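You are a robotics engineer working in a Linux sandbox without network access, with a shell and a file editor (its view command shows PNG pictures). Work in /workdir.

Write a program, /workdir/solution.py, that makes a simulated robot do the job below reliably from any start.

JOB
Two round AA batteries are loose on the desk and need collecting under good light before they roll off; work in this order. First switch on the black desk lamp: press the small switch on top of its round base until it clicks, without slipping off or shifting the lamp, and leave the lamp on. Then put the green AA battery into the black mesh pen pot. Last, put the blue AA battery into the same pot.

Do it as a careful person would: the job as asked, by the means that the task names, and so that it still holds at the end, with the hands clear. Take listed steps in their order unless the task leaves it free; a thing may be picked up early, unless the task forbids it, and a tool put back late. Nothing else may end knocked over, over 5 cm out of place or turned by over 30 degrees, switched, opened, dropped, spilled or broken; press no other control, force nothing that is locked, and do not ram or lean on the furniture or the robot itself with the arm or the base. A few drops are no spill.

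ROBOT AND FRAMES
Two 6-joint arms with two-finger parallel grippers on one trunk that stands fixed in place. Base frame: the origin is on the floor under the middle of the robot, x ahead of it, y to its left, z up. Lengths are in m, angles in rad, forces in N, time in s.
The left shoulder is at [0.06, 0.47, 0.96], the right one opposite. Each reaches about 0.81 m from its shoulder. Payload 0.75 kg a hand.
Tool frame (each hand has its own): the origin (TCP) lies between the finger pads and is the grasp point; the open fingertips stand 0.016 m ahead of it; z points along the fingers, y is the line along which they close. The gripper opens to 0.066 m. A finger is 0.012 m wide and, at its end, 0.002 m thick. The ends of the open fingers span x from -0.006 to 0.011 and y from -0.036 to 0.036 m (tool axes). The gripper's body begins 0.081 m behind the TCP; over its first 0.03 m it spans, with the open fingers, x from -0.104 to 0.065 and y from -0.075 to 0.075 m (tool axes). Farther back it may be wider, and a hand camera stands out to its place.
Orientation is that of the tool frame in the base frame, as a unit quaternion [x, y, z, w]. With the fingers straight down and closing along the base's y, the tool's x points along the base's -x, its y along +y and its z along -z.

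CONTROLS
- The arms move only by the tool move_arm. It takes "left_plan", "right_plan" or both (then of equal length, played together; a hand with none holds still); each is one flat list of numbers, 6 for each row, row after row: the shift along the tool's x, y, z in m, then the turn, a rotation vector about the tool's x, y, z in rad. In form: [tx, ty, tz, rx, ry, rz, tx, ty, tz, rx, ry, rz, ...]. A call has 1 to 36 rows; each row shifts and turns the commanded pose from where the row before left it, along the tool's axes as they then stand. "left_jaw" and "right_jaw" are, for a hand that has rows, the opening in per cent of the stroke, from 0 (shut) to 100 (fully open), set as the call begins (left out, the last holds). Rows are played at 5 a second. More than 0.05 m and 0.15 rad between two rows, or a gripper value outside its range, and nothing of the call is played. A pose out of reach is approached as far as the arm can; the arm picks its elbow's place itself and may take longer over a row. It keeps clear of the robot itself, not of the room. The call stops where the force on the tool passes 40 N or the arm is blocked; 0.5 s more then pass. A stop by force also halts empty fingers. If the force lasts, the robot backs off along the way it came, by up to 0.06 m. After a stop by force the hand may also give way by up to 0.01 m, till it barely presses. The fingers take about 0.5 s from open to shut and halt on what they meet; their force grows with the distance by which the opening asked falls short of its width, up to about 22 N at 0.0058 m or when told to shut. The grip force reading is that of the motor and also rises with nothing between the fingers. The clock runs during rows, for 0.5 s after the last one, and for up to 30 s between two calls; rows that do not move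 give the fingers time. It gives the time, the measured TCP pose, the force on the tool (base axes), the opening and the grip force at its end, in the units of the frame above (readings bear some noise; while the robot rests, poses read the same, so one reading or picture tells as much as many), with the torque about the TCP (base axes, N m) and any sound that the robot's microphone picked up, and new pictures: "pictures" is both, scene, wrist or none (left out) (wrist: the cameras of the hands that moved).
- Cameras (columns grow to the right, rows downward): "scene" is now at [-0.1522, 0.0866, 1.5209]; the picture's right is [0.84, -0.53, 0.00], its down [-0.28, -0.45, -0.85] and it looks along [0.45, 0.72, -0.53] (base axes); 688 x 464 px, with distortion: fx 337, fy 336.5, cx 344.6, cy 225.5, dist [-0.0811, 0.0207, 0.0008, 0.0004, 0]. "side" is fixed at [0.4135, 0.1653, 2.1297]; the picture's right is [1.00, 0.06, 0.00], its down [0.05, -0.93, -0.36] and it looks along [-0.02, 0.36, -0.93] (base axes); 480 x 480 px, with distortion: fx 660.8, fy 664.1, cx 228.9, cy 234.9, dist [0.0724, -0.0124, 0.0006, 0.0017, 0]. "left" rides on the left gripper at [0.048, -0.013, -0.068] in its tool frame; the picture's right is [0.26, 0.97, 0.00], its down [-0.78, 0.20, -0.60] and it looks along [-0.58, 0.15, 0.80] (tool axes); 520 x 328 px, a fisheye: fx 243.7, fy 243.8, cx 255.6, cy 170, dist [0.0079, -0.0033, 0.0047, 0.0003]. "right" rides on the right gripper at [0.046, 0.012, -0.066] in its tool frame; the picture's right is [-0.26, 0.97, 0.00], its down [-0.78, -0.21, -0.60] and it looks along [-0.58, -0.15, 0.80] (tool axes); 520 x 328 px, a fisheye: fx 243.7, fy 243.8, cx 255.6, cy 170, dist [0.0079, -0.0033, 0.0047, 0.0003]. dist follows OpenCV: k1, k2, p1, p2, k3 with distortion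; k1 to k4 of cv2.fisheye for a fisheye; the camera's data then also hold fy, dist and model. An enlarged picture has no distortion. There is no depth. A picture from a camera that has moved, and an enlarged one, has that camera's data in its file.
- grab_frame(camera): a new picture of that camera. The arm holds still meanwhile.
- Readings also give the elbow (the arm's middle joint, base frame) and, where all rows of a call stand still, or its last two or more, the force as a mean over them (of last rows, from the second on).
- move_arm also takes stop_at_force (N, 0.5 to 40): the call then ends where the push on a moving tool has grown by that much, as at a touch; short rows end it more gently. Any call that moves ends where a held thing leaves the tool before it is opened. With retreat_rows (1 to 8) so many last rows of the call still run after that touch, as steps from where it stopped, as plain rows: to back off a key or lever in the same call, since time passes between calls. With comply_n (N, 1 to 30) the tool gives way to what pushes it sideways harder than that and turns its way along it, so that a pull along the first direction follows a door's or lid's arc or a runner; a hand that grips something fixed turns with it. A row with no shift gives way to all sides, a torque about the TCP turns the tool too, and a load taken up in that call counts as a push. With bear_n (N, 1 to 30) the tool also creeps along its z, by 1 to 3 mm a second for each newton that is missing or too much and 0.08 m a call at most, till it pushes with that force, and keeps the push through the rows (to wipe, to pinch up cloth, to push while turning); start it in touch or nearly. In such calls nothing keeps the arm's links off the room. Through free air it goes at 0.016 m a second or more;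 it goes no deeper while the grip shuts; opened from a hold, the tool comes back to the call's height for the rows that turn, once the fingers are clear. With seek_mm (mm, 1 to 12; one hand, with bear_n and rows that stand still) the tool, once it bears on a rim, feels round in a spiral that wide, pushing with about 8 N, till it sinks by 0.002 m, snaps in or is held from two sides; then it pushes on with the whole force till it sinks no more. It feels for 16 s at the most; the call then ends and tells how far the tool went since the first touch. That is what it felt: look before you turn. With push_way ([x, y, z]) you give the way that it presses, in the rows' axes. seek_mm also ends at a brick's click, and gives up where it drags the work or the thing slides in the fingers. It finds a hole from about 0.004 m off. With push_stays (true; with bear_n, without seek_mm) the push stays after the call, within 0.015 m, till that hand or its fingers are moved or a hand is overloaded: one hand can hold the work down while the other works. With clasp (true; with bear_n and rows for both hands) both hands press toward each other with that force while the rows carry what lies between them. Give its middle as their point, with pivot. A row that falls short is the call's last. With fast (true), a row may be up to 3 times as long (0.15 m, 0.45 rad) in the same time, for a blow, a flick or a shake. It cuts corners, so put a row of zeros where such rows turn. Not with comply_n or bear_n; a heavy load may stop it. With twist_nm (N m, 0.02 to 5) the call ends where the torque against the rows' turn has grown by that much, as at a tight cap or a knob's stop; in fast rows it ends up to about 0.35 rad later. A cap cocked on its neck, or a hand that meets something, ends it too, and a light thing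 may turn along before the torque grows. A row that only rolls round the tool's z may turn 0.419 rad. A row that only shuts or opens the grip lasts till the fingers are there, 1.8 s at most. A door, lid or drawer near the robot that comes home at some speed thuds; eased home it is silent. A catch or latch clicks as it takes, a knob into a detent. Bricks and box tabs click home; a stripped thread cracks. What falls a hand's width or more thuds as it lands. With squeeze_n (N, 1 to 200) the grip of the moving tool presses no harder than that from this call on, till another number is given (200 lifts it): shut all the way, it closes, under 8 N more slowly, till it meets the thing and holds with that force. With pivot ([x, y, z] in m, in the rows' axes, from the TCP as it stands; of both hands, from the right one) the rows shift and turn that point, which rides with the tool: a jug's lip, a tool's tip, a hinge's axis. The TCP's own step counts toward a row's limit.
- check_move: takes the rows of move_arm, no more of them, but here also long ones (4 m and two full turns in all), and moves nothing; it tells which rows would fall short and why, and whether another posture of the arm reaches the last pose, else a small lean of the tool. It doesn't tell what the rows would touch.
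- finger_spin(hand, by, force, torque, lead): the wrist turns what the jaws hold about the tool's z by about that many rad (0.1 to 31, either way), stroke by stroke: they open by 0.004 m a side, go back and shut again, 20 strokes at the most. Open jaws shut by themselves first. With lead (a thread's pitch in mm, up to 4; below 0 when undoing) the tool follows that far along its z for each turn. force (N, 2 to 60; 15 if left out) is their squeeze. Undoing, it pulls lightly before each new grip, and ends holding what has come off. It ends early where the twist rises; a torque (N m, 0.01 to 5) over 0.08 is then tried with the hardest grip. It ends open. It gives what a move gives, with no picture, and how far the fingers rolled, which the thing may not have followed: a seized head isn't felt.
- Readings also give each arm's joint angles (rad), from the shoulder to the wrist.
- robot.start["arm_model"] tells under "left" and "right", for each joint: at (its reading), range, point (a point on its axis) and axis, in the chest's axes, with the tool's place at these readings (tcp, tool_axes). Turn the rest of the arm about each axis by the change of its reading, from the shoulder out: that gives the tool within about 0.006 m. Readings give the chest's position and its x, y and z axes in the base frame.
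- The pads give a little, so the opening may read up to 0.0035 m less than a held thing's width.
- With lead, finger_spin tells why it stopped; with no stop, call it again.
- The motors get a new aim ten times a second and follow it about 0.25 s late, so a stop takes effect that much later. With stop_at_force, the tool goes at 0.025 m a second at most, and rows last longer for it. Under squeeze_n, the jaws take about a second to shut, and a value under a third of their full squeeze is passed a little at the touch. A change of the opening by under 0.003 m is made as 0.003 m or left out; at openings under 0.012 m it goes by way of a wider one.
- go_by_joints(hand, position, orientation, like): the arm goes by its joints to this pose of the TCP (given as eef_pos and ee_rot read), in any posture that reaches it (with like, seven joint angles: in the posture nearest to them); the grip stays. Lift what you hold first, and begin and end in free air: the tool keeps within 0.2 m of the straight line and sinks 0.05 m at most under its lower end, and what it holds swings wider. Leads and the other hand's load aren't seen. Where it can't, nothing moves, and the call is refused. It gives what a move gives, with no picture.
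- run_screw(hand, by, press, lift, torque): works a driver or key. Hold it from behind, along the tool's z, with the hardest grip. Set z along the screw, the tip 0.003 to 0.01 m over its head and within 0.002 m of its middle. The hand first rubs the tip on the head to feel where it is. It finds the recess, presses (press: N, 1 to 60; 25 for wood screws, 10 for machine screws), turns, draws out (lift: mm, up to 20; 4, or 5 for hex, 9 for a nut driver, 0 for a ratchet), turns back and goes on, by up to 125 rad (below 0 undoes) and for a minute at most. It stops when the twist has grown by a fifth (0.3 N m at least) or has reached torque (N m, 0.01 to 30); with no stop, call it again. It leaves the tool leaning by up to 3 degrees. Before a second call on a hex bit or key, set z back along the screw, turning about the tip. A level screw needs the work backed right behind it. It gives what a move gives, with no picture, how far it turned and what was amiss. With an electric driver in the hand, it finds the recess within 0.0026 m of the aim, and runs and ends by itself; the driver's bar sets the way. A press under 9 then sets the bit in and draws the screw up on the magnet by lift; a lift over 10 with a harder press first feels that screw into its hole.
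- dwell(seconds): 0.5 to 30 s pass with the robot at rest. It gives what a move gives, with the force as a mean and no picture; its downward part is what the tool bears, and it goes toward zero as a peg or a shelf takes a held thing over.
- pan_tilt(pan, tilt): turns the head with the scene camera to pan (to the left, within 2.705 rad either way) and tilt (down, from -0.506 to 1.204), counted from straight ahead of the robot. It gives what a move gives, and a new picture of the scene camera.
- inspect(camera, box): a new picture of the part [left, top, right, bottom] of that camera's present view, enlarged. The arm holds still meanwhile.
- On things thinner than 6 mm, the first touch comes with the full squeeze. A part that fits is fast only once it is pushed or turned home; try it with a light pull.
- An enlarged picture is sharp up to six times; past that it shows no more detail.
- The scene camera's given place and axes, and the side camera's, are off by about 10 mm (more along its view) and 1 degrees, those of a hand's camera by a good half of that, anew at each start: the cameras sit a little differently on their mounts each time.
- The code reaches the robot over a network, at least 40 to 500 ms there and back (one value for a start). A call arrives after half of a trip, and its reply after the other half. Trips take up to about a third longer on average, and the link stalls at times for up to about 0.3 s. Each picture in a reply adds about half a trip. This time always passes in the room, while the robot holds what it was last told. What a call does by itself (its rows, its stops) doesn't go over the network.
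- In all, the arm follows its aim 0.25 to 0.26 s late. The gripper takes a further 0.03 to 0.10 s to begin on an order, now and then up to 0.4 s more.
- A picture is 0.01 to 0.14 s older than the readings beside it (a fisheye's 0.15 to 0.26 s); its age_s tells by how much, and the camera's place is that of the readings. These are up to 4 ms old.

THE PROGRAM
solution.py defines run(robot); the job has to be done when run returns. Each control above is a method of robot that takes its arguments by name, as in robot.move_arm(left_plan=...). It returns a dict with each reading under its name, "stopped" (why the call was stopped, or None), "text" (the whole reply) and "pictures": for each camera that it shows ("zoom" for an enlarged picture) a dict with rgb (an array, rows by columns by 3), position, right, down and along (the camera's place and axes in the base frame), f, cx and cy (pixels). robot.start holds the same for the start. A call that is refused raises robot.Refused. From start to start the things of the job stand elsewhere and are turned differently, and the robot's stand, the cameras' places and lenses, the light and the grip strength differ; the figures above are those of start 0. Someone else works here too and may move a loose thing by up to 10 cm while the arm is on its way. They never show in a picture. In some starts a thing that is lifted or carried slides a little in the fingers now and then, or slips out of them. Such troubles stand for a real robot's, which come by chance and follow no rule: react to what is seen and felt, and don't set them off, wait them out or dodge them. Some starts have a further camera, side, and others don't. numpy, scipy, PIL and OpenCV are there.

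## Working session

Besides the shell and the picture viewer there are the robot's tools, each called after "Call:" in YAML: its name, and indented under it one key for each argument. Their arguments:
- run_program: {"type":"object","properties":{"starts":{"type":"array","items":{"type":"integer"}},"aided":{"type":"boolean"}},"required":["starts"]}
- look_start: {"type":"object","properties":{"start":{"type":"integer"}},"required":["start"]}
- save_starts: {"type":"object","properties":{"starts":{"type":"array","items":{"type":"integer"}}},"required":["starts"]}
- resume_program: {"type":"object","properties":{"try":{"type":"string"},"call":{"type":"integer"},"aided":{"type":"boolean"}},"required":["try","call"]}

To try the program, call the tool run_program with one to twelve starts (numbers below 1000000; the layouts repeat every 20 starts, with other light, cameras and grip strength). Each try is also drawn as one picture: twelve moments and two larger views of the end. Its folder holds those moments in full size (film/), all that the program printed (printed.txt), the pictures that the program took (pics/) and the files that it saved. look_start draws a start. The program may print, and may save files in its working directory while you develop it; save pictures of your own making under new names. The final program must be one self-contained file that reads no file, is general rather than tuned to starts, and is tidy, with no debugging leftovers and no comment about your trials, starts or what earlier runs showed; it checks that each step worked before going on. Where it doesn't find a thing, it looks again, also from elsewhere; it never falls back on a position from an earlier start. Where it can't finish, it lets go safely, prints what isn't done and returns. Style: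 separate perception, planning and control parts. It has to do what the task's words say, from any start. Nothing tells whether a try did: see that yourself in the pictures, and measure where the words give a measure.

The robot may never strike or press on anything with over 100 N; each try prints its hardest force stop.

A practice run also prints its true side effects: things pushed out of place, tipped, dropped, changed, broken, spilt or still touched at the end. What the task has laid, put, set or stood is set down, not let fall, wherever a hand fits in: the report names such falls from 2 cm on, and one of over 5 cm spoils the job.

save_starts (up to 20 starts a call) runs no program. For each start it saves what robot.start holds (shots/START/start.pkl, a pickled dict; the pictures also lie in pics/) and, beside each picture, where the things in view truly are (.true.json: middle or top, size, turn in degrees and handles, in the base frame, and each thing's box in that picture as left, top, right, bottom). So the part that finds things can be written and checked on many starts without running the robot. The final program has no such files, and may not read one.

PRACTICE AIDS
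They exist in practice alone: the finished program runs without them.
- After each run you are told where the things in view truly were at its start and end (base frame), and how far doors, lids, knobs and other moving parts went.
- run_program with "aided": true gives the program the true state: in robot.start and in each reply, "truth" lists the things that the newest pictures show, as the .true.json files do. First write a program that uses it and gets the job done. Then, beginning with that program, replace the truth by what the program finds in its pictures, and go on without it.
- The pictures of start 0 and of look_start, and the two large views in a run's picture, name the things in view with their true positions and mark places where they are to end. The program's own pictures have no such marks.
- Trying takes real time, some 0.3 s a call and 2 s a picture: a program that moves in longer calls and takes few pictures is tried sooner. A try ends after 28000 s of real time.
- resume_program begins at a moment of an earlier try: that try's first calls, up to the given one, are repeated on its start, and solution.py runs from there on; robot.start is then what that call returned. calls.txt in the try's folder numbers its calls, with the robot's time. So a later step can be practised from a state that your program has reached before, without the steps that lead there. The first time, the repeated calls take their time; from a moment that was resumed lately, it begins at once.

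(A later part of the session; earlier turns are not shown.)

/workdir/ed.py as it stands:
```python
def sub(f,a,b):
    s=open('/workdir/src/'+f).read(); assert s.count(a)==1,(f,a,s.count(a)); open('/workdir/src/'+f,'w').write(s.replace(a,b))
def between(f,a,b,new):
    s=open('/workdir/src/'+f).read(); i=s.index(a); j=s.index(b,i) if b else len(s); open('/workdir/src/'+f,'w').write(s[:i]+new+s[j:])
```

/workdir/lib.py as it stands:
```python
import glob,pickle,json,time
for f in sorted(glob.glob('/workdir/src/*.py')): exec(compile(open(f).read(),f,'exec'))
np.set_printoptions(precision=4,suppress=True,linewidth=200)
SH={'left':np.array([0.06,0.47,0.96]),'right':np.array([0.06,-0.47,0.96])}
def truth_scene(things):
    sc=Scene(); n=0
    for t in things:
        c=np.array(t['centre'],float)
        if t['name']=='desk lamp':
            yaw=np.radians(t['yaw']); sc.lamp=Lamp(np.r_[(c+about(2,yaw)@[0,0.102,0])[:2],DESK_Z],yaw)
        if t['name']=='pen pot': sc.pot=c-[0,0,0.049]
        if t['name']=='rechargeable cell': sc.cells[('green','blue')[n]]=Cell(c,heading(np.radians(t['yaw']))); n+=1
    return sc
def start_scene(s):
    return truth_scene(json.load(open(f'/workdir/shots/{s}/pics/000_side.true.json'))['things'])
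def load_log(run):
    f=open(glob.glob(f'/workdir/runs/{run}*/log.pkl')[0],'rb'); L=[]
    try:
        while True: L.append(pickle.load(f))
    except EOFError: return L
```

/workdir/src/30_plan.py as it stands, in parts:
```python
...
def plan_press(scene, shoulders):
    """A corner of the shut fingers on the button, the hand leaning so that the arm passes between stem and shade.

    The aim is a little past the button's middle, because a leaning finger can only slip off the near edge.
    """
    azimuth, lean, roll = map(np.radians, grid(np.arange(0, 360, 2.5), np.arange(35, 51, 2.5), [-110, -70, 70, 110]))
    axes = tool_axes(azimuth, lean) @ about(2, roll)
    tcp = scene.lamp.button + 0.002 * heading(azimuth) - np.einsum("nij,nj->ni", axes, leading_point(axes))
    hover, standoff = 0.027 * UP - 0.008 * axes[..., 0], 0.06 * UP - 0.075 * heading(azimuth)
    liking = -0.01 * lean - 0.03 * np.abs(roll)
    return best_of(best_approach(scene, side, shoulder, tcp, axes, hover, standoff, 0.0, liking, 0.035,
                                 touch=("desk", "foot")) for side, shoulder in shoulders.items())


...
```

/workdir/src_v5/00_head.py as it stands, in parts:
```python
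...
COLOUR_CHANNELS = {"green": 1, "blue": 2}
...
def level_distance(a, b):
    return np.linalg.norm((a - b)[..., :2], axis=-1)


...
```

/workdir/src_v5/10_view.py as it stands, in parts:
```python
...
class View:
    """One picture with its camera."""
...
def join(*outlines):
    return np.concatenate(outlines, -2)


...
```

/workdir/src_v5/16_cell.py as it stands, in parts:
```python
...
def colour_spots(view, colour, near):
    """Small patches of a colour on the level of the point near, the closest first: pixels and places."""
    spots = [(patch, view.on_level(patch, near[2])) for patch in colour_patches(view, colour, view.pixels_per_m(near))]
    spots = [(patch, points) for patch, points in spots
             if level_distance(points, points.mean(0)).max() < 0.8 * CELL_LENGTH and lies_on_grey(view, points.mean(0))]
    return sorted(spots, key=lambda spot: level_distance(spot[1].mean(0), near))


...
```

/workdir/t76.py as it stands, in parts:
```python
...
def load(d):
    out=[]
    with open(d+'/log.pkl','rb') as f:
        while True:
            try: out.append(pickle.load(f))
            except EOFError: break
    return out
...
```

```bash
cd /workdir && python3 - <<'EOF'
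from ed import sub
sub('30_plan.py',"because a leaning finger can only slip off the near edge.","because a leaning finger slips off the near edge first.")
EOF
python3 build.py && cp solution.py sol_final.py && md5sum solution.py
```

```text
1558 lines
1b8ec6a98677483b8cd100ee909963d2  solution.py
```

Call:
run_program:
  starts: [5020,7301,9147,11209,13366,15482,17523,19696,21710,23832,25955,28078]

```text
start 5020: the program ran to its end; ended at 253 s after 137 calls; force stops 0; side effects: none; picture: runs/056_start5020/film.png
truly, at the start (base frame, m): desk lamp switch middle [0.632, 0.594, 0.782], slid to -0.0 (shut 0.0, open 0.002); rechargeable cell middle [0.265, 0.822, 0.767], turned 158.0 degrees; pen pot middle [0.479, 0.771, 0.809], turned 79.0 degrees; rechargeable cell middle [0.411, 0.555, 0.767], turned 103.0 degrees; desk lamp middle [0.65, 0.51, 0.988], turned 45.0 degrees
truly, at the end (base frame, m): desk lamp switch middle [0.632, 0.594, 0.782], slid to -0.0 (shut 0.0, open 0.002); rechargeable cell middle [0.472, 0.76, 0.771], turned -23.0 degrees; pen pot middle [0.48, 0.773, 0.809], turned 79.0 degrees; rechargeable cell middle [0.487, 0.77, 0.771], turned 156.0 degrees
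truly, parts that move: desk lamp switch slides from 0 (shut) to 2 (open) mm: -0 at the start, -0 to 1.2 on the way, -0 at the end; left key slides from 0 (shut) to 4 (open) mm: -0 at the start, -0 to -0 on the way, -0 at the end; right control key slides from 0 (shut) to 4 (open) mm: -0 at the start, -0 to -0 on the way, -0 at the end; down key slides from 0 (shut) to 4 (open) mm: -0 at the start, -0 to -0 on the way, -0 at the end; fn key slides from 0 (shut) to 4 (open) mm: -0 at the start, -0 to -0 on the way, -0 at the end; right key slides from 0 (shut) to 4 (open) mm: -0 at the start, -0 to -0 on the way, -0 at the end; menu key slides from 0 (shut) to 4 (open) mm: -0 at the start, -0 to -0 on the way, -0 at the end; space key slides from 0 (shut) to 4 (open) mm: -0 at the start, -0 to -0 on the way, -0 at the end
Done.

start 7301: the program ran to its end; ended at 251 s after 145 calls; force stops 0; side effects: none; picture: runs/056_start7301/film.png
truly, at the start (base frame, m): desk lamp switch middle [0.517, -0.177, 0.782], slid to -0.0 (shut 0.0, open 0.002); rechargeable cell middle [0.32, 0.079, 0.767], turned 99.0 degrees; pen pot middle [0.493, 0.063, 0.809], turned -119.0 degrees; rechargeable cell middle [0.386, 0.014, 0.767], turned -48.0 degrees; desk lamp middle [0.47, -0.249, 0.988], turned 0.0 degrees; notebook middle [0.61, 0.24, 0.766], turned -2.0 degrees
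truly, at the end (base frame, m): desk lamp switch middle [0.517, -0.177, 0.782], slid to -0.0 (shut 0.0, open 0.002); rechargeable cell middle [0.492, 0.07, 0.771], turned -46.0 degrees; pen pot middle [0.494, 0.062, 0.809], turned -119.0 degrees; rechargeable cell middle [0.478, 0.054, 0.771], turned 121.0 degrees
truly, parts that move: desk lamp switch slides from 0 (shut) to 2 (open) mm: -0 at the start, -0 to 1.4 on the way, -0 at the end; right control key slides from 0 (shut) to 4 (open) mm: -0 at the start, -0 to -0 on the way, -0 at the end; left key slides from 0 (shut) to 4 (open) mm: -0 at the start, -0 to -0 on the way, -0 at the end; space key slides from 0 (shut) to 4 (open) mm: -0 at the start, -0 to -0 on the way, -0 at the end; right key slides from 0 (shut) to 4 (open) mm: -0 at the start, -0 to -0 on the way, -0 at the end; right shift key slides from 0 (shut) to 4 (open) mm: -0 at the start, -0 to -0 on the way, -0 at the end; opt key slides from 0 (shut) to 4 (open) mm: -0 at the start, -0 to -0 on the way, -0 at the end; enter key slides from 0 (shut) to 4 (open) mm: -0 at the start, -0 to -0 on the way, -0 at the end
Done.

start 9147: the program ran to its end; ended at 277 s after 143 calls; force stops 0; side effects: none; picture: runs/056_start9147/film.png
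truly, at the start (base frame, m): desk lamp switch middle [0.467, -0.177, 0.782], slid to -0.0 (shut 0.0, open 0.002); rechargeable cell middle [0.404, 0.139, 0.767], turned -90.0 degrees; pen pot middle [0.493, 0.059, 0.809], turned -6.0 degrees; rechargeable cell middle [0.357, 0.078, 0.767], turned 176.0 degrees; desk lamp middle [0.42, -0.249, 0.988], turned 0.0 degrees; notebook middle [0.56, 0.24, 0.766], turned -2.0 degrees
truly, at the end (base frame, m): desk lamp switch middle [0.467, -0.177, 0.782], slid to -0.0 (shut 0.0, open 0.002); rechargeable cell middle [0.505, 0.068, 0.771], turned 132.0 degrees; pen pot middle [0.493, 0.059, 0.809], turned -6.0 degrees; rechargeable cell middle [0.486, 0.049, 0.771], turned 166.0 degrees
truly, parts that move: desk lamp switch slides from 0 (shut) to 2 (open) mm: -0 at the start, -0 to 1 on the way, -0 at the end; right control key slides from 0 (shut) to 4 (open) mm: -0 at the start, -0 to -0 on the way, -0 at the end; fn key slides from 0 (shut) to 4 (open) mm: -0 at the start, -0 to -0 on the way, -0 at the end; left key slides from 0 (shut) to 4 (open) mm: -0 at the start, -0 to -0 on the way, -0 at the end; menu key slides from 0 (shut) to 4 (open) mm: -0 at the start, -0 to -0 on the way, -0 at the end; down key slides from 0 (shut) to 4 (open) mm: -0 at the start, -0 to -0 on the way, -0 at the end; right key slides from 0 (shut) to 4 (open) mm: -0 at the start, -0 to -0 on the way, -0 at the end; space key slides from 0 (shut) to 4 (open) mm: -0 at the start, -0 to -0 on the way, -0 at the end
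Done.

start 11209: the program ran to its end; ended at 266 s after 148 calls; force stops 0; side effects: none; picture: runs/056_start11209/film.png
truly, at the start (base frame, m): desk lamp switch middle [0.467, -0.227, 0.782], slid to -0.0 (shut 0.0, open 0.002); rechargeable cell middle [0.258, -0.002, 0.767], turned 153.0 degrees; pen pot middle [0.488, 0.041, 0.809], turned -140.0 degrees; rechargeable cell middle [0.326, 0.043, 0.767], turned -148.0 degrees; desk lamp middle [0.42, -0.299, 0.988], turned 0.0 degrees; notebook middle [0.56, 0.19, 0.766], turned -2.0 degrees; water bowl middle [0.66, 0.003, 0.786], turned -90.0 degrees
truly, at the end (base frame, m): desk lamp switch middle [0.467, -0.227, 0.782], slid to -0.0 (shut 0.0, open 0.002); rechargeable cell middle [0.491, 0.023, 0.771], turned -169.0 degrees; pen pot middle [0.487, 0.041, 0.809], turned -140.0 degrees; rechargeable cell middle [0.494, 0.055, 0.771], turned -35.0 degrees
truly, parts that move: desk lamp switch slides from 0 (shut) to 2 (open) mm: -0 at the start, -0 to 1.3 on the way, -0 at the end; fn key slides from 0 (shut) to 4 (open) mm: -0 at the start, -0 to -0 on the way, -0 at the end; right control key slides from 0 (shut) to 4 (open) mm: -0 at the start, -0 to -0 on the way, -0 at the end; menu key slides from 0 (shut) to 4 (open) mm: -0 at the start, -0 to -0 on the way, -0 at the end; left key slides from 0 (shut) to 4 (open) mm: -0 at the start, -0 to -0 on the way, -0 at the end; down key slides from 0 (shut) to 4 (open) mm: -0 at the start, -0 to -0 on the way, -0 at the end; space key slides from 0 (shut) to 4 (open) mm: -0 at the start, -0 to -0 on the way, -0 at the end; right shift key slides from 0 (shut) to 4 (open) mm: -0 at the start, -0 to -0 on the way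, -0 at the end
Done.

start 13366: the program ran to its end; ended at 360 s after 176 calls; force stops 0; side effects: none; picture: runs/056_start13366/film.png
truly, at the start (base frame, m): desk lamp switch middle [0.467, -0.127, 0.782], slid to -0.0 (shut 0.0, open 0.002); rechargeable cell middle [0.298, 0.061, 0.767], turned 146.0 degrees; pen pot middle [0.527, 0.088, 0.809], turned -156.0 degrees; rechargeable cell middle [0.27, -0.075, 0.767], turned 54.0 degrees; desk lamp middle [0.42, -0.199, 0.988], turned 0.0 degrees
truly, at the end (base frame, m): desk lamp switch middle [0.467, -0.127, 0.782], slid to -0.0 (shut 0.0, open 0.002); rechargeable cell middle [0.512, 0.084, 0.771], turned -68.0 degrees; pen pot middle [0.528, 0.088, 0.809], turned -156.0 degrees; rechargeable cell middle [0.537, 0.097, 0.771], turned -57.0 degrees
truly, parts that move: desk lamp switch slides from 0 (shut) to 2 (open) mm: -0 at the start, -0 to 1.1 on the way, -0 at the end; right key slides from 0 (shut) to 4 (open) mm: -0 at the start, -0 to -0 on the way, -0 at the end; down key slides from 0 (shut) to 4 (open) mm: -0 at the start, -0 to -0 on the way, -0 at the end; end key slides from 0 (shut) to 4 (open) mm: -0 at the start, -0 to -0 on the way, -0 at the end; left key slides from 0 (shut) to 4 (open) mm: -0 at the start, -0 to -0 on the way, -0 at the end; high g piano key turns from 0 (shut) to 4 (open) degrees: -0 at the start, -0 to -0 on the way, -0 at the end; high a piano key turns from 0 (shut) to 4 (open) degrees: -0 at the start, -0 to -0 on the way, -0 at the end; high f piano key turns from 0 (shut) to 4 (open) degrees: -0 at the start, -0 to -0 on the way, -0 at the end
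Trouble: the green battery no longer lies as it did
Done.

start 15482: the program ran to its end; ended at 236 s after 143 calls; force stops 0; side effects: none; picture: runs/056_start15482/film.png
truly, at the start (base frame, m): desk lamp switch middle [0.517, -0.177, 0.782], slid to -0.0 (shut 0.0, open 0.002); rechargeable cell middle [0.351, 0.192, 0.767], turned -62.0 degrees; pen pot middle [0.507, 0.075, 0.809], turned -5.0 degrees; rechargeable cell middle [0.284, -0.05, 0.767], turned -129.0 degrees; desk lamp middle [0.47, -0.249, 0.988], turned 0.0 degrees
truly, at the end (base frame, m): desk lamp switch middle [0.517, -0.177, 0.782], slid to -0.0 (shut 0.0, open 0.002); rechargeable cell middle [0.515, 0.082, 0.771], turned -37.0 degrees; pen pot middle [0.508, 0.074, 0.809], turned -5.0 degrees; rechargeable cell middle [0.492, 0.066, 0.771], turned 120.0 degrees
truly, parts that move: desk lamp switch slides from 0 (shut) to 2 (open) mm: -0 at the start, -0 to 1 on the way, -0 at the end; fn key slides from 0 (shut) to 4 (open) mm: -0 at the start, -0 to -0 on the way, -0 at the end; menu key slides from 0 (shut) to 4 (open) mm: -0 at the start, -0 to -0 on the way, -0 at the end; right control key slides from 0 (shut) to 4 (open) mm: -0 at the start, -0 to -0 on the way, -0 at the end; left key slides from 0 (shut) to 4 (open) mm: -0 at the start, -0 to -0 on the way, -0 at the end; down key slides from 0 (shut) to 4 (open) mm: -0 at the start, -0 to -0 on the way, -0 at the end; space key slides from 0 (shut) to 4 (open) mm: -0 at the start, -0 to -0 on the way, -0 at the end; right key slides from 0 (shut) to 4 (open) mm: -0 at the start, -0 to -0 on the way, -0 at the end
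Done.

start 17523: the program ran to its end; ended at 365 s after 162 calls; force stops 0; side effects: none; picture: runs/056_start17523/film.png
truly, at the start (base frame, m): desk lamp switch middle [0.517, -0.177, 0.782], slid to -0.0 (shut 0.0, open 0.002); rechargeable cell middle [0.484, 0.079, 0.767], turned -67.0 degrees; pen pot middle [0.556, 0.074, 0.809], turned -175.0 degrees; rechargeable cell middle [0.427, 0.082, 0.767], turned 90.0 degrees; desk lamp middle [0.47, -0.249, 0.988], turned 0.0 degrees; notebook middle [0.61, 0.24, 0.766], turned -2.0 degrees
truly, at the end (base frame, m): desk lamp switch middle [0.517, -0.177, 0.782], slid to -0.0 (shut 0.0, open 0.002); rechargeable cell middle [0.566, 0.088, 0.771], turned 149.0 degrees; pen pot middle [0.558, 0.073, 0.809], turned -175.0 degrees; rechargeable cell middle [0.566, 0.066, 0.771], turned 140.0 degrees
truly, parts that move: desk lamp switch slides from 0 (shut) to 2 (open) mm: -0 at the start, -0 to 2 on the way, -0 at the end; fn key slides from 0 (shut) to 4 (open) mm: -0 at the start, -0 to -0 on the way, -0 at the end; menu key slides from 0 (shut) to 4 (open) mm: -0 at the start, -0 to -0 on the way, -0 at the end; right control key slides from 0 (shut) to 4 (open) mm: -0 at the start, -0 to -0 on the way, -0 at the end; left key slides from 0 (shut) to 4 (open) mm: -0 at the start, -0 to -0 on the way, -0 at the end; down key slides from 0 (shut) to 4 (open) mm: -0 at the start, -0 to -0 on the way, -0 at the end; space key slides from 0 (shut) to 4 (open) mm: -0 at the start, -0 to -0 on the way, -0 at the end; right key slides from 0 (shut) to 4 (open) mm: -0 at the start, -0 to -0 on the way, -0 at the end
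Trouble: the blue battery no longer lies as it did
Done.

start 19696: the program ran to its end; ended at 283 s after 148 calls; force stops 0; side effects: none; picture: runs/056_start19696/film.png
truly, at the start (base frame, m): desk lamp switch middle [0.467, -0.077, 0.782], slid to -0.0 (shut 0.0, open 0.002); rechargeable cell middle [0.313, 0.153, 0.767], turned 68.0 degrees; pen pot middle [0.454, 0.115, 0.809], turned -90.0 degrees; rechargeable cell middle [0.282, -0.062, 0.767], turned -97.0 degrees; desk lamp middle [0.42, -0.149, 0.988], turned 0.0 degrees; notebook middle [0.56, 0.34, 0.766], turned -2.0 degrees; water bowl middle [0.66, 0.153, 0.786], turned -90.0 degrees
truly, at the end (base frame, m): desk lamp switch middle [0.467, -0.077, 0.782], slid to -0.0 (shut 0.0, open 0.002); rechargeable cell middle [0.468, 0.11, 0.771], turned 87.0 degrees; pen pot middle [0.453, 0.115, 0.809], turned -90.0 degrees; rechargeable cell middle [0.446, 0.111, 0.771], turned 95.0 degrees
truly, parts that move: desk lamp switch slides from 0 (shut) to 2 (open) mm: -0 at the start, -0 to 1.1 on the way, -0 at the end; fn key slides from 0 (shut) to 4 (open) mm: -0 at the start, -0 to -0 on the way, -0 at the end; menu key slides from 0 (shut) to 4 (open) mm: -0 at the start, -0 to -0 on the way, -0 at the end; right control key slides from 0 (shut) to 4 (open) mm: -0 at the start, -0 to -0 on the way, -0 at the end; left key slides from 0 (shut) to 4 (open) mm: -0 at the start, -0 to -0 on the way, -0 at the end; down key slides from 0 (shut) to 4 (open) mm: -0 at the start, -0 to -0 on the way, -0 at the end; space key slides from 0 (shut) to 4 (open) mm: -0 at the start, -0 to -0 on the way, -0 at the end; right key slides from 0 (shut) to 4 (open) mm: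 -0 at the start, -0 to -0 on the way, -0 at the end
Done.

start 21710: the program ran to its end; ended at 270 s after 145 calls; force stops 0; side effects: none; picture: runs/056_start21710/film.png
truly, at the start (base frame, m): desk lamp switch middle [0.466, -0.127, 0.782], slid to -0.0 (shut 0.0, open 0.002); rechargeable cell middle [0.367, 0.037, 0.767], turned -15.0 degrees; pen pot middle [0.46, 0.082, 0.809], turned 85.0 degrees; rechargeable cell middle [0.328, 0.123, 0.767], turned -140.0 degrees; desk lamp middle [0.421, -0.201, 0.988], turned 1.0 degrees; notebook middle [0.56, 0.29, 0.766], turned -2.0 degrees; water bowl middle [0.66, 0.103, 0.786], turned -90.0 degrees
truly, at the end (base frame, m): desk lamp switch middle [0.466, -0.127, 0.782], slid to -0.0 (shut 0.0, open 0.002); rechargeable cell middle [0.463, 0.08, 0.771], turned 92.0 degrees; pen pot middle [0.46, 0.082, 0.809], turned 85.0 degrees; rechargeable cell middle [0.445, 0.081, 0.771], turned -88.0 degrees
truly, parts that move: desk lamp switch slides from 0 (shut) to 2 (open) mm: -0 at the start, -0 to 1 on the way, -0 at the end; high a piano key turns from 0 (shut) to 4 (open) degrees: -0 at the start, -0 to -0 on the way, -0 at the end; high b piano key turns from 0 (shut) to 4 (open) degrees: -0 at the start, -0 to -0 on the way, -0 at the end; top c piano key turns from 0 (shut) to 4 (open) degrees: -0 at the start, -0 to -0 on the way, -0 at the end; high g piano key turns from 0 (shut) to 4 (open) degrees: -0 at the start, -0 to -0 on the way, -0 at the end; high f piano key turns from 0 (shut) to 4 (open) degrees: -0 at the start, -0 to -0 on the way, -0 at the end; high e piano key turns from 0 (shut) to 4 (open) degrees: -0 at the start, -0 to -0 on the way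, -0 at the end; fn key slides from 0 (shut) to 4 (open) mm: -0 at the start, -0 to -0 on the way, -0 at the end
Done.

start 23832: the program ran to its end; ended at 292 s after 168 calls; force stops 0; side effects: none; picture: runs/056_start23832/film.png
truly, at the start (base frame, m): desk lamp switch middle [0.467, -0.177, 0.782], slid to -0.0 (shut 0.0, open 0.002); rechargeable cell middle [0.422, 0.126, 0.767], turned -47.0 degrees; pen pot middle [0.514, 0.036, 0.809], turned 157.0 degrees; rechargeable cell middle [0.3, -0.161, 0.767], turned 123.0 degrees; desk lamp middle [0.42, -0.249, 0.988], turned 0.0 degrees; notebook middle [0.56, 0.24, 0.766], turned -2.0 degrees; water bowl middle [0.66, 0.053, 0.786], turned -90.0 degrees
truly, at the end (base frame, m): desk lamp switch middle [0.467, -0.177, 0.782], slid to -0.0 (shut 0.0, open 0.002); rechargeable cell middle [0.513, 0.017, 0.771], turned 171.0 degrees; pen pot middle [0.516, 0.036, 0.809], turned 157.0 degrees; rechargeable cell middle [0.507, 0.05, 0.771], turned -142.0 degrees
truly, parts that move: desk lamp switch slides from 0 (shut) to 2 (open) mm: -0 at the start, -0 to 0.9 on the way, -0 at the end; fn key slides from 0 (shut) to 4 (open) mm: -0 at the start, -0 to -0 on the way, -0 at the end; right control key slides from 0 (shut) to 4 (open) mm: -0 at the start, -0 to -0 on the way, -0 at the end; menu key slides from 0 (shut) to 4 (open) mm: -0 at the start, -0 to -0 on the way, -0 at the end; left key slides from 0 (shut) to 4 (open) mm: -0 at the start, -0 to -0 on the way, -0 at the end; down key slides from 0 (shut) to 4 (open) mm: -0 at the start, -0 to -0 on the way, -0 at the end; space key slides from 0 (shut) to 4 (open) mm: -0 at the start, -0 to -0 on the way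, -0 at the end; right key slides from 0 (shut) to 4 (open) mm: -0 at the start, -0 to -0 on the way, -0 at the end
Trouble: the green battery no longer lies as it did
Done.

start 25955: the program ran to its end; ended at 242 s after 143 calls; force stops 0; side effects: none; picture: runs/056_start25955/film.png
truly, at the start (base frame, m): desk lamp switch middle [0.517, -0.177, 0.782], slid to -0.0 (shut 0.0, open 0.002); rechargeable cell middle [0.357, 0.067, 0.767], turned -86.0 degrees; pen pot middle [0.555, 0.069, 0.809], turned 144.0 degrees; rechargeable cell middle [0.362, 0.001, 0.767], turned -69.0 degrees; desk lamp middle [0.47, -0.249, 0.988], turned 0.0 degrees
truly, at the end (base frame, m): desk lamp switch middle [0.517, -0.177, 0.782], slid to -0.0 (shut 0.0, open 0.002); rechargeable cell middle [0.552, 0.077, 0.771], turned 165.0 degrees; pen pot middle [0.559, 0.067, 0.809], turned 143.0 degrees; rechargeable cell middle [0.551, 0.052, 0.771], turned 159.0 degrees
truly, parts that move: desk lamp switch slides from 0 (shut) to 2 (open) mm: -0 at the start, -0 to 2 on the way, -0 at the end; fn key slides from 0 (shut) to 4 (open) mm: -0 at the start, -0 to -0 on the way, -0 at the end; menu key slides from 0 (shut) to 4 (open) mm: -0 at the start, -0 to -0 on the way, -0 at the end; right control key slides from 0 (shut) to 4 (open) mm: -0 at the start, -0 to -0 on the way, -0 at the end; left key slides from 0 (shut) to 4 (open) mm: -0 at the start, -0 to -0 on the way, -0 at the end; down key slides from 0 (shut) to 4 (open) mm: -0 at the start, -0 to -0 on the way, -0 at the end; space key slides from 0 (shut) to 4 (open) mm: -0 at the start, -0 to -0 on the way, -0 at the end; right key slides from 0 (shut) to 4 (open) mm: -0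 at the start, -0 to -0 on the way, -0 at the end
Done.

start 28078: the program ran to its end; ended at 266 s after 144 calls; force stops 0; side effects: none; picture: runs/056_start28078/film.png
truly, at the start (base frame, m): desk lamp switch middle [0.517, -0.177, 0.782], slid to -0.0 (shut 0.0, open 0.002); rechargeable cell middle [0.378, 0.153, 0.767], turned 74.0 degrees; pen pot middle [0.482, 0.057, 0.809], turned 23.0 degrees; rechargeable cell middle [0.358, 0.056, 0.767], turned -120.0 degrees; desk lamp middle [0.47, -0.249, 0.988], turned 0.0 degrees; notebook middle [0.61, 0.24, 0.766], turned -2.0 degrees
truly, at the end (base frame, m): desk lamp switch middle [0.517, -0.177, 0.782], slid to -0.0 (shut 0.0, open 0.002); rechargeable cell middle [0.496, 0.069, 0.771], turned -48.0 degrees; pen pot middle [0.482, 0.056, 0.809], turned 23.0 degrees; rechargeable cell middle [0.478, 0.053, 0.771], turned -35.0 degrees
truly, parts that move: desk lamp switch slides from 0 (shut) to 2 (open) mm: -0 at the start, -0 to 1 on the way, -0 at the end; fn key slides from 0 (shut) to 4 (open) mm: -0 at the start, -0 to -0 on the way, -0 at the end; menu key slides from 0 (shut) to 4 (open) mm: -0 at the start, -0 to -0 on the way, -0 at the end; right control key slides from 0 (shut) to 4 (open) mm: -0 at the start, -0 to -0 on the way, -0 at the end; left key slides from 0 (shut) to 4 (open) mm: -0 at the start, -0 to -0 on the way, -0 at the end; down key slides from 0 (shut) to 4 (open) mm: -0 at the start, -0 to -0 on the way, -0 at the end; space key slides from 0 (shut) to 4 (open) mm: -0 at the start, -0 to -0 on the way, -0 at the end; right key slides from 0 (shut) to 4 (open) mm: -0 at the start, -0 to -0 on the way, -0 at the end
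Done.
```

```bash
cd /workdir && ls runs/056_start13366/film | head -20 && python3 - <<'EOF'
import glob,cv2,numpy as np
ims=[]
for d in sorted(glob.glob('runs/056_start*')):
    f=cv2.imread(d+'/film.png'); im=cv2.resize(f[600:,:640],(400,250),interpolation=cv2.INTER_AREA)
    cv2.putText(im,d[14:],(15,18),0,0.6,(255,255,255),2); ims.append(im)
cv2.imwrite('t.png',np.vstack([np.hstack(ims[i:i+3]) for i in range(0,12,3)]))
EOF
cat > t80.py <<'EOF'
from lib import *
import cv2
for s in (13366,17523,23832):
    d=f'runs/056_start{s}'; out=[]
    for f in sorted(glob.glob(d+'/pics/*_scene.png')):
        try: meta=json.load(open(f[:-4]+'.json'))
        except Exception: continue
        meta['rgb']=cv2.imread(f)[...,::-1]
        try: v=View(meta)
        except Exception as e: print(e,list(meta)); break
        o=f.split('/')[-1][:3]
        for c in COLOUR_CHANNELS:
            sp=[p.mean(0)[:2].round(2) for _,p in colour_spots(v,c,np.array([0.35,0.03,0.767])) if level_distance(p.mean(0),np.array([0.35,0.03,0]))<0.27]
            o+=f' {c[0]}{sp[0] if sp else "-"}'
        out.append(o)
    print(s,' | '.join(out[5:]))
EOF
python3 t80.py
```

```text
00_0s.png
01_27s.png
02_36s.png
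03_68s.png
04_107s.png
05_139s.png
06_165s.png
07_213s.png
08_264s.png
09_323s.png
10_344s.png
11_360s.png
13366 013 g[0.31 0.06] b[ 0.29 -0.08] | 014 g[0.31 0.05] b[ 0.29 -0.08] | 015 g[0.31 0.05] b[ 0.29 -0.08] | 017 g[0.31 0.05] b[ 0.29 -0.08] | 020 g[0.31 0.05] b[ 0.29 -0.08] | 022 g[0.31 0.05] b[ 0.29 -0.08] | 034 g[0.31 0.05] b[ 0.29 -0.08] | 056 g[0.31 0.05] b[ 0.29 -0.08] | 058 g[0.31 0.05] b[ 0.29 -0.08] | 061 g[0.31 0.05] b[ 0.29 -0.08] | 063 g[0.31 0.05] b[ 0.29 -0.08] | 074 g[0.31 0.05] b[ 0.29 -0.08] | 089 g[0.4  0.02] b[ 0.29 -0.08] | 091 g[0.4  0.02] b[ 0.29 -0.08] | 094 g[0.4  0.02] b[ 0.29 -0.08] | 096 g[0.4  0.02] b[ 0.29 -0.08] | 102 g[0.4  0.01] b[ 0.29 -0.08] | 129 g- b[ 0.29 -0.08] | 146 g[0.54 0.07] b[ 0.29 -0.08] | 148 g[0.54 0.07] b[ 0.29 -0.08] | 151 g[0.54 0.07] b[ 0.29 -0.08] | 157 g- b[ 0.29 -0.08] | 181 g[0.54 0.07] b- | 196 g- b[0.57 0.08] | 198 g- b[0.57 0.08]
17523 013 g[0.5  0.07] b[0.44 0.09] | 014 g[0.5  0.07] b[0.43 0.09] | 015 g[0.5  0.07] b[0.43 0.09] | 017 g[0.5  0.07] b[0.43 0.09] | 020 g[0.5  0.07] b[0.43 0.09] | 022 g[0.5  0.07] b[0.43 0.09] | 034 g[0.5  0.07] b[0.43 0.09] | 057 g[0.5  0.07] b[0.43 0.09] | 059 g[0.5  0.07] b[0.43 0.09] | 062 g[0.5  0.07] b[0.43 0.09] | 064 g[0.5  0.07] b[0.43 0.09] | 074 g[0.5  0.07] b[0.43 0.09] | 095 g- b[0.43 0.09] | 112 g[0.58 0.09] b[0.43 0.09] | 114 g[0.58 0.09] b[0.43 0.09] | 117 g[0.58 0.09] b[0.43 0.09] | 122 g[0.58 0.09] b[0.43 0.09] | 131 g[0.58 0.09] b[0.45 0.17] | 133 g[0.58 0.09] b[0.45 0.17] | 136 g[0.58 0.09] b[0.45 0.17] | 140 g[0.58 0.09] b[0.45 0.17] | 165 g[0.58 0.09] b- | 180 g[0.58 0.09] b[0.58 0.07] | 182 g[0.58 0.09] b[0.58 0.07]
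23832 013 g[0.43 0.15] b[ 0.3  -0.13] | 014 g[0.45 0.14] b[ 0.31 -0.13] | 015 g[0.45 0.14] b[ 0.31 -0.13] | 017 g[0.45 0.14] b[ 0.31 -0.13] | 020 g[0.45 0.14] b[ 0.31 -0.13] | 022 g[0.45 0.14] b[ 0.31 -0.13] | 033 g[0.45 0.14] b[ 0.31 -0.13] | 056 g[0.45 0.14] b[ 0.31 -0.13] | 058 g[0.45 0.14] b[ 0.31 -0.13] | 061 g[0.45 0.14] b[ 0.31 -0.13] | 063 g[0.45 0.14] b[ 0.31 -0.13] | 073 g[0.45 0.14] b[ 0.31 -0.13] | 085 g[0.52 0.14] b[ 0.31 -0.13] | 087 g[0.52 0.14] b[ 0.31 -0.13] | 090 g[0.52 0.14] b[ 0.31 -0.13] | 092 g[0.52 0.14] b[ 0.31 -0.13] | 097 g[0.52 0.14] b[ 0.31 -0.13] | 118 g[0.6  0.08] b[ 0.31 -0.13] | 137 g[0.54 0.06] b[ 0.31 -0.13] | 139 g[0.54 0.06] b[ 0.31 -0.13] | 142 g[0.54 0.06] b[ 0.31 -0.13] | 147 g[0.54 0.06] b[ 0.31 -0.13] | 168 g- b- | 186 g[0.54 0.04] b[0.53 0.07] | 188 g[0.54 0.04] b[0.53 0.07]
```

View /workdir/t.png

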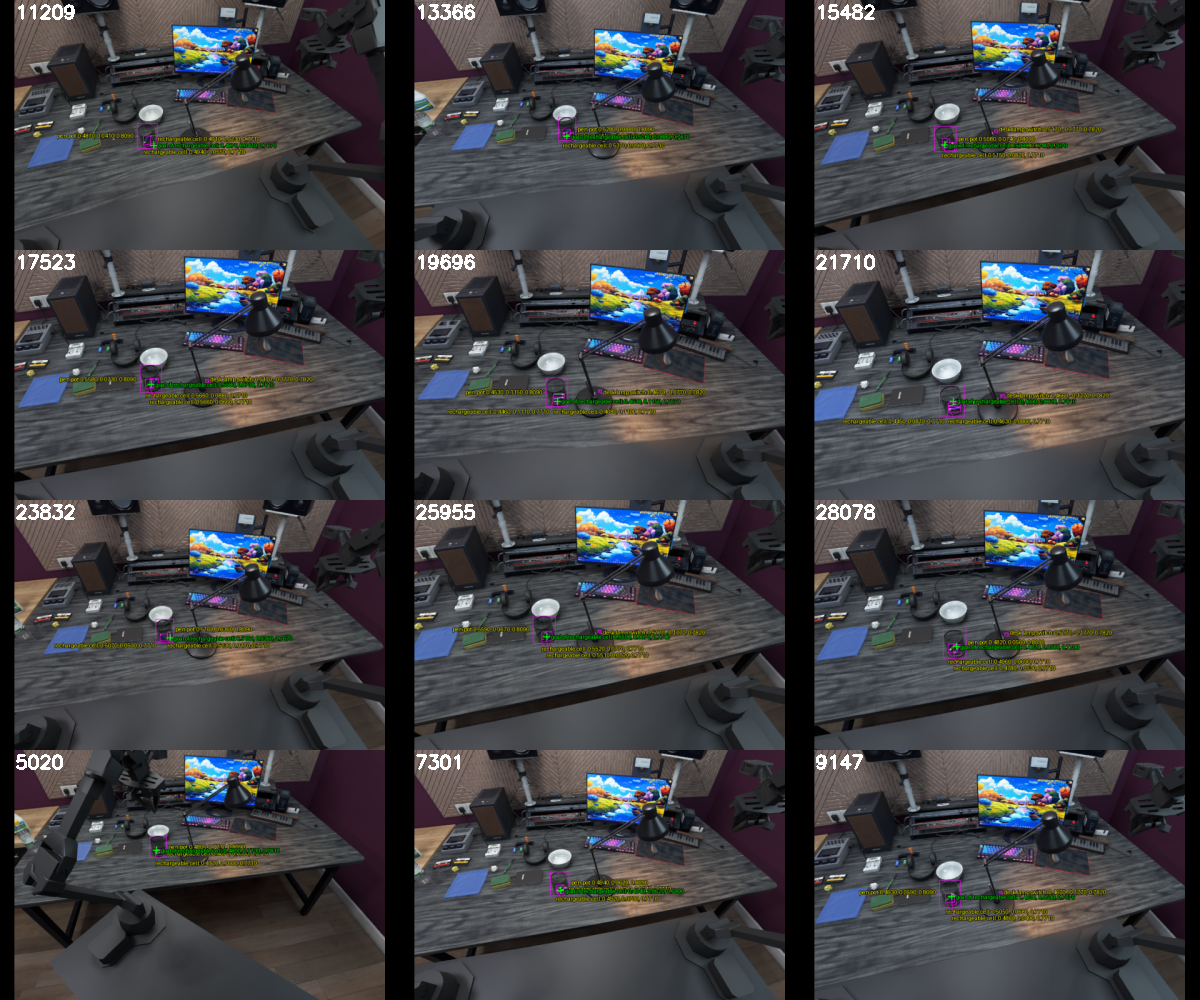

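```bash
cd /workdir && md5sum solution.py sol_final.py && wc -l solution.py && python3 -m py_compile solution.py && echo compiled && grep -nE "open\(|pickle|imwrite|np\.load|truth" solution.py | head
```

```text
1b8ec6a98677483b8cd100ee909963d2  solution.py
1b8ec6a98677483b8cd100ee909963d2  sol_final.py
1558 solution.py
compiled
```

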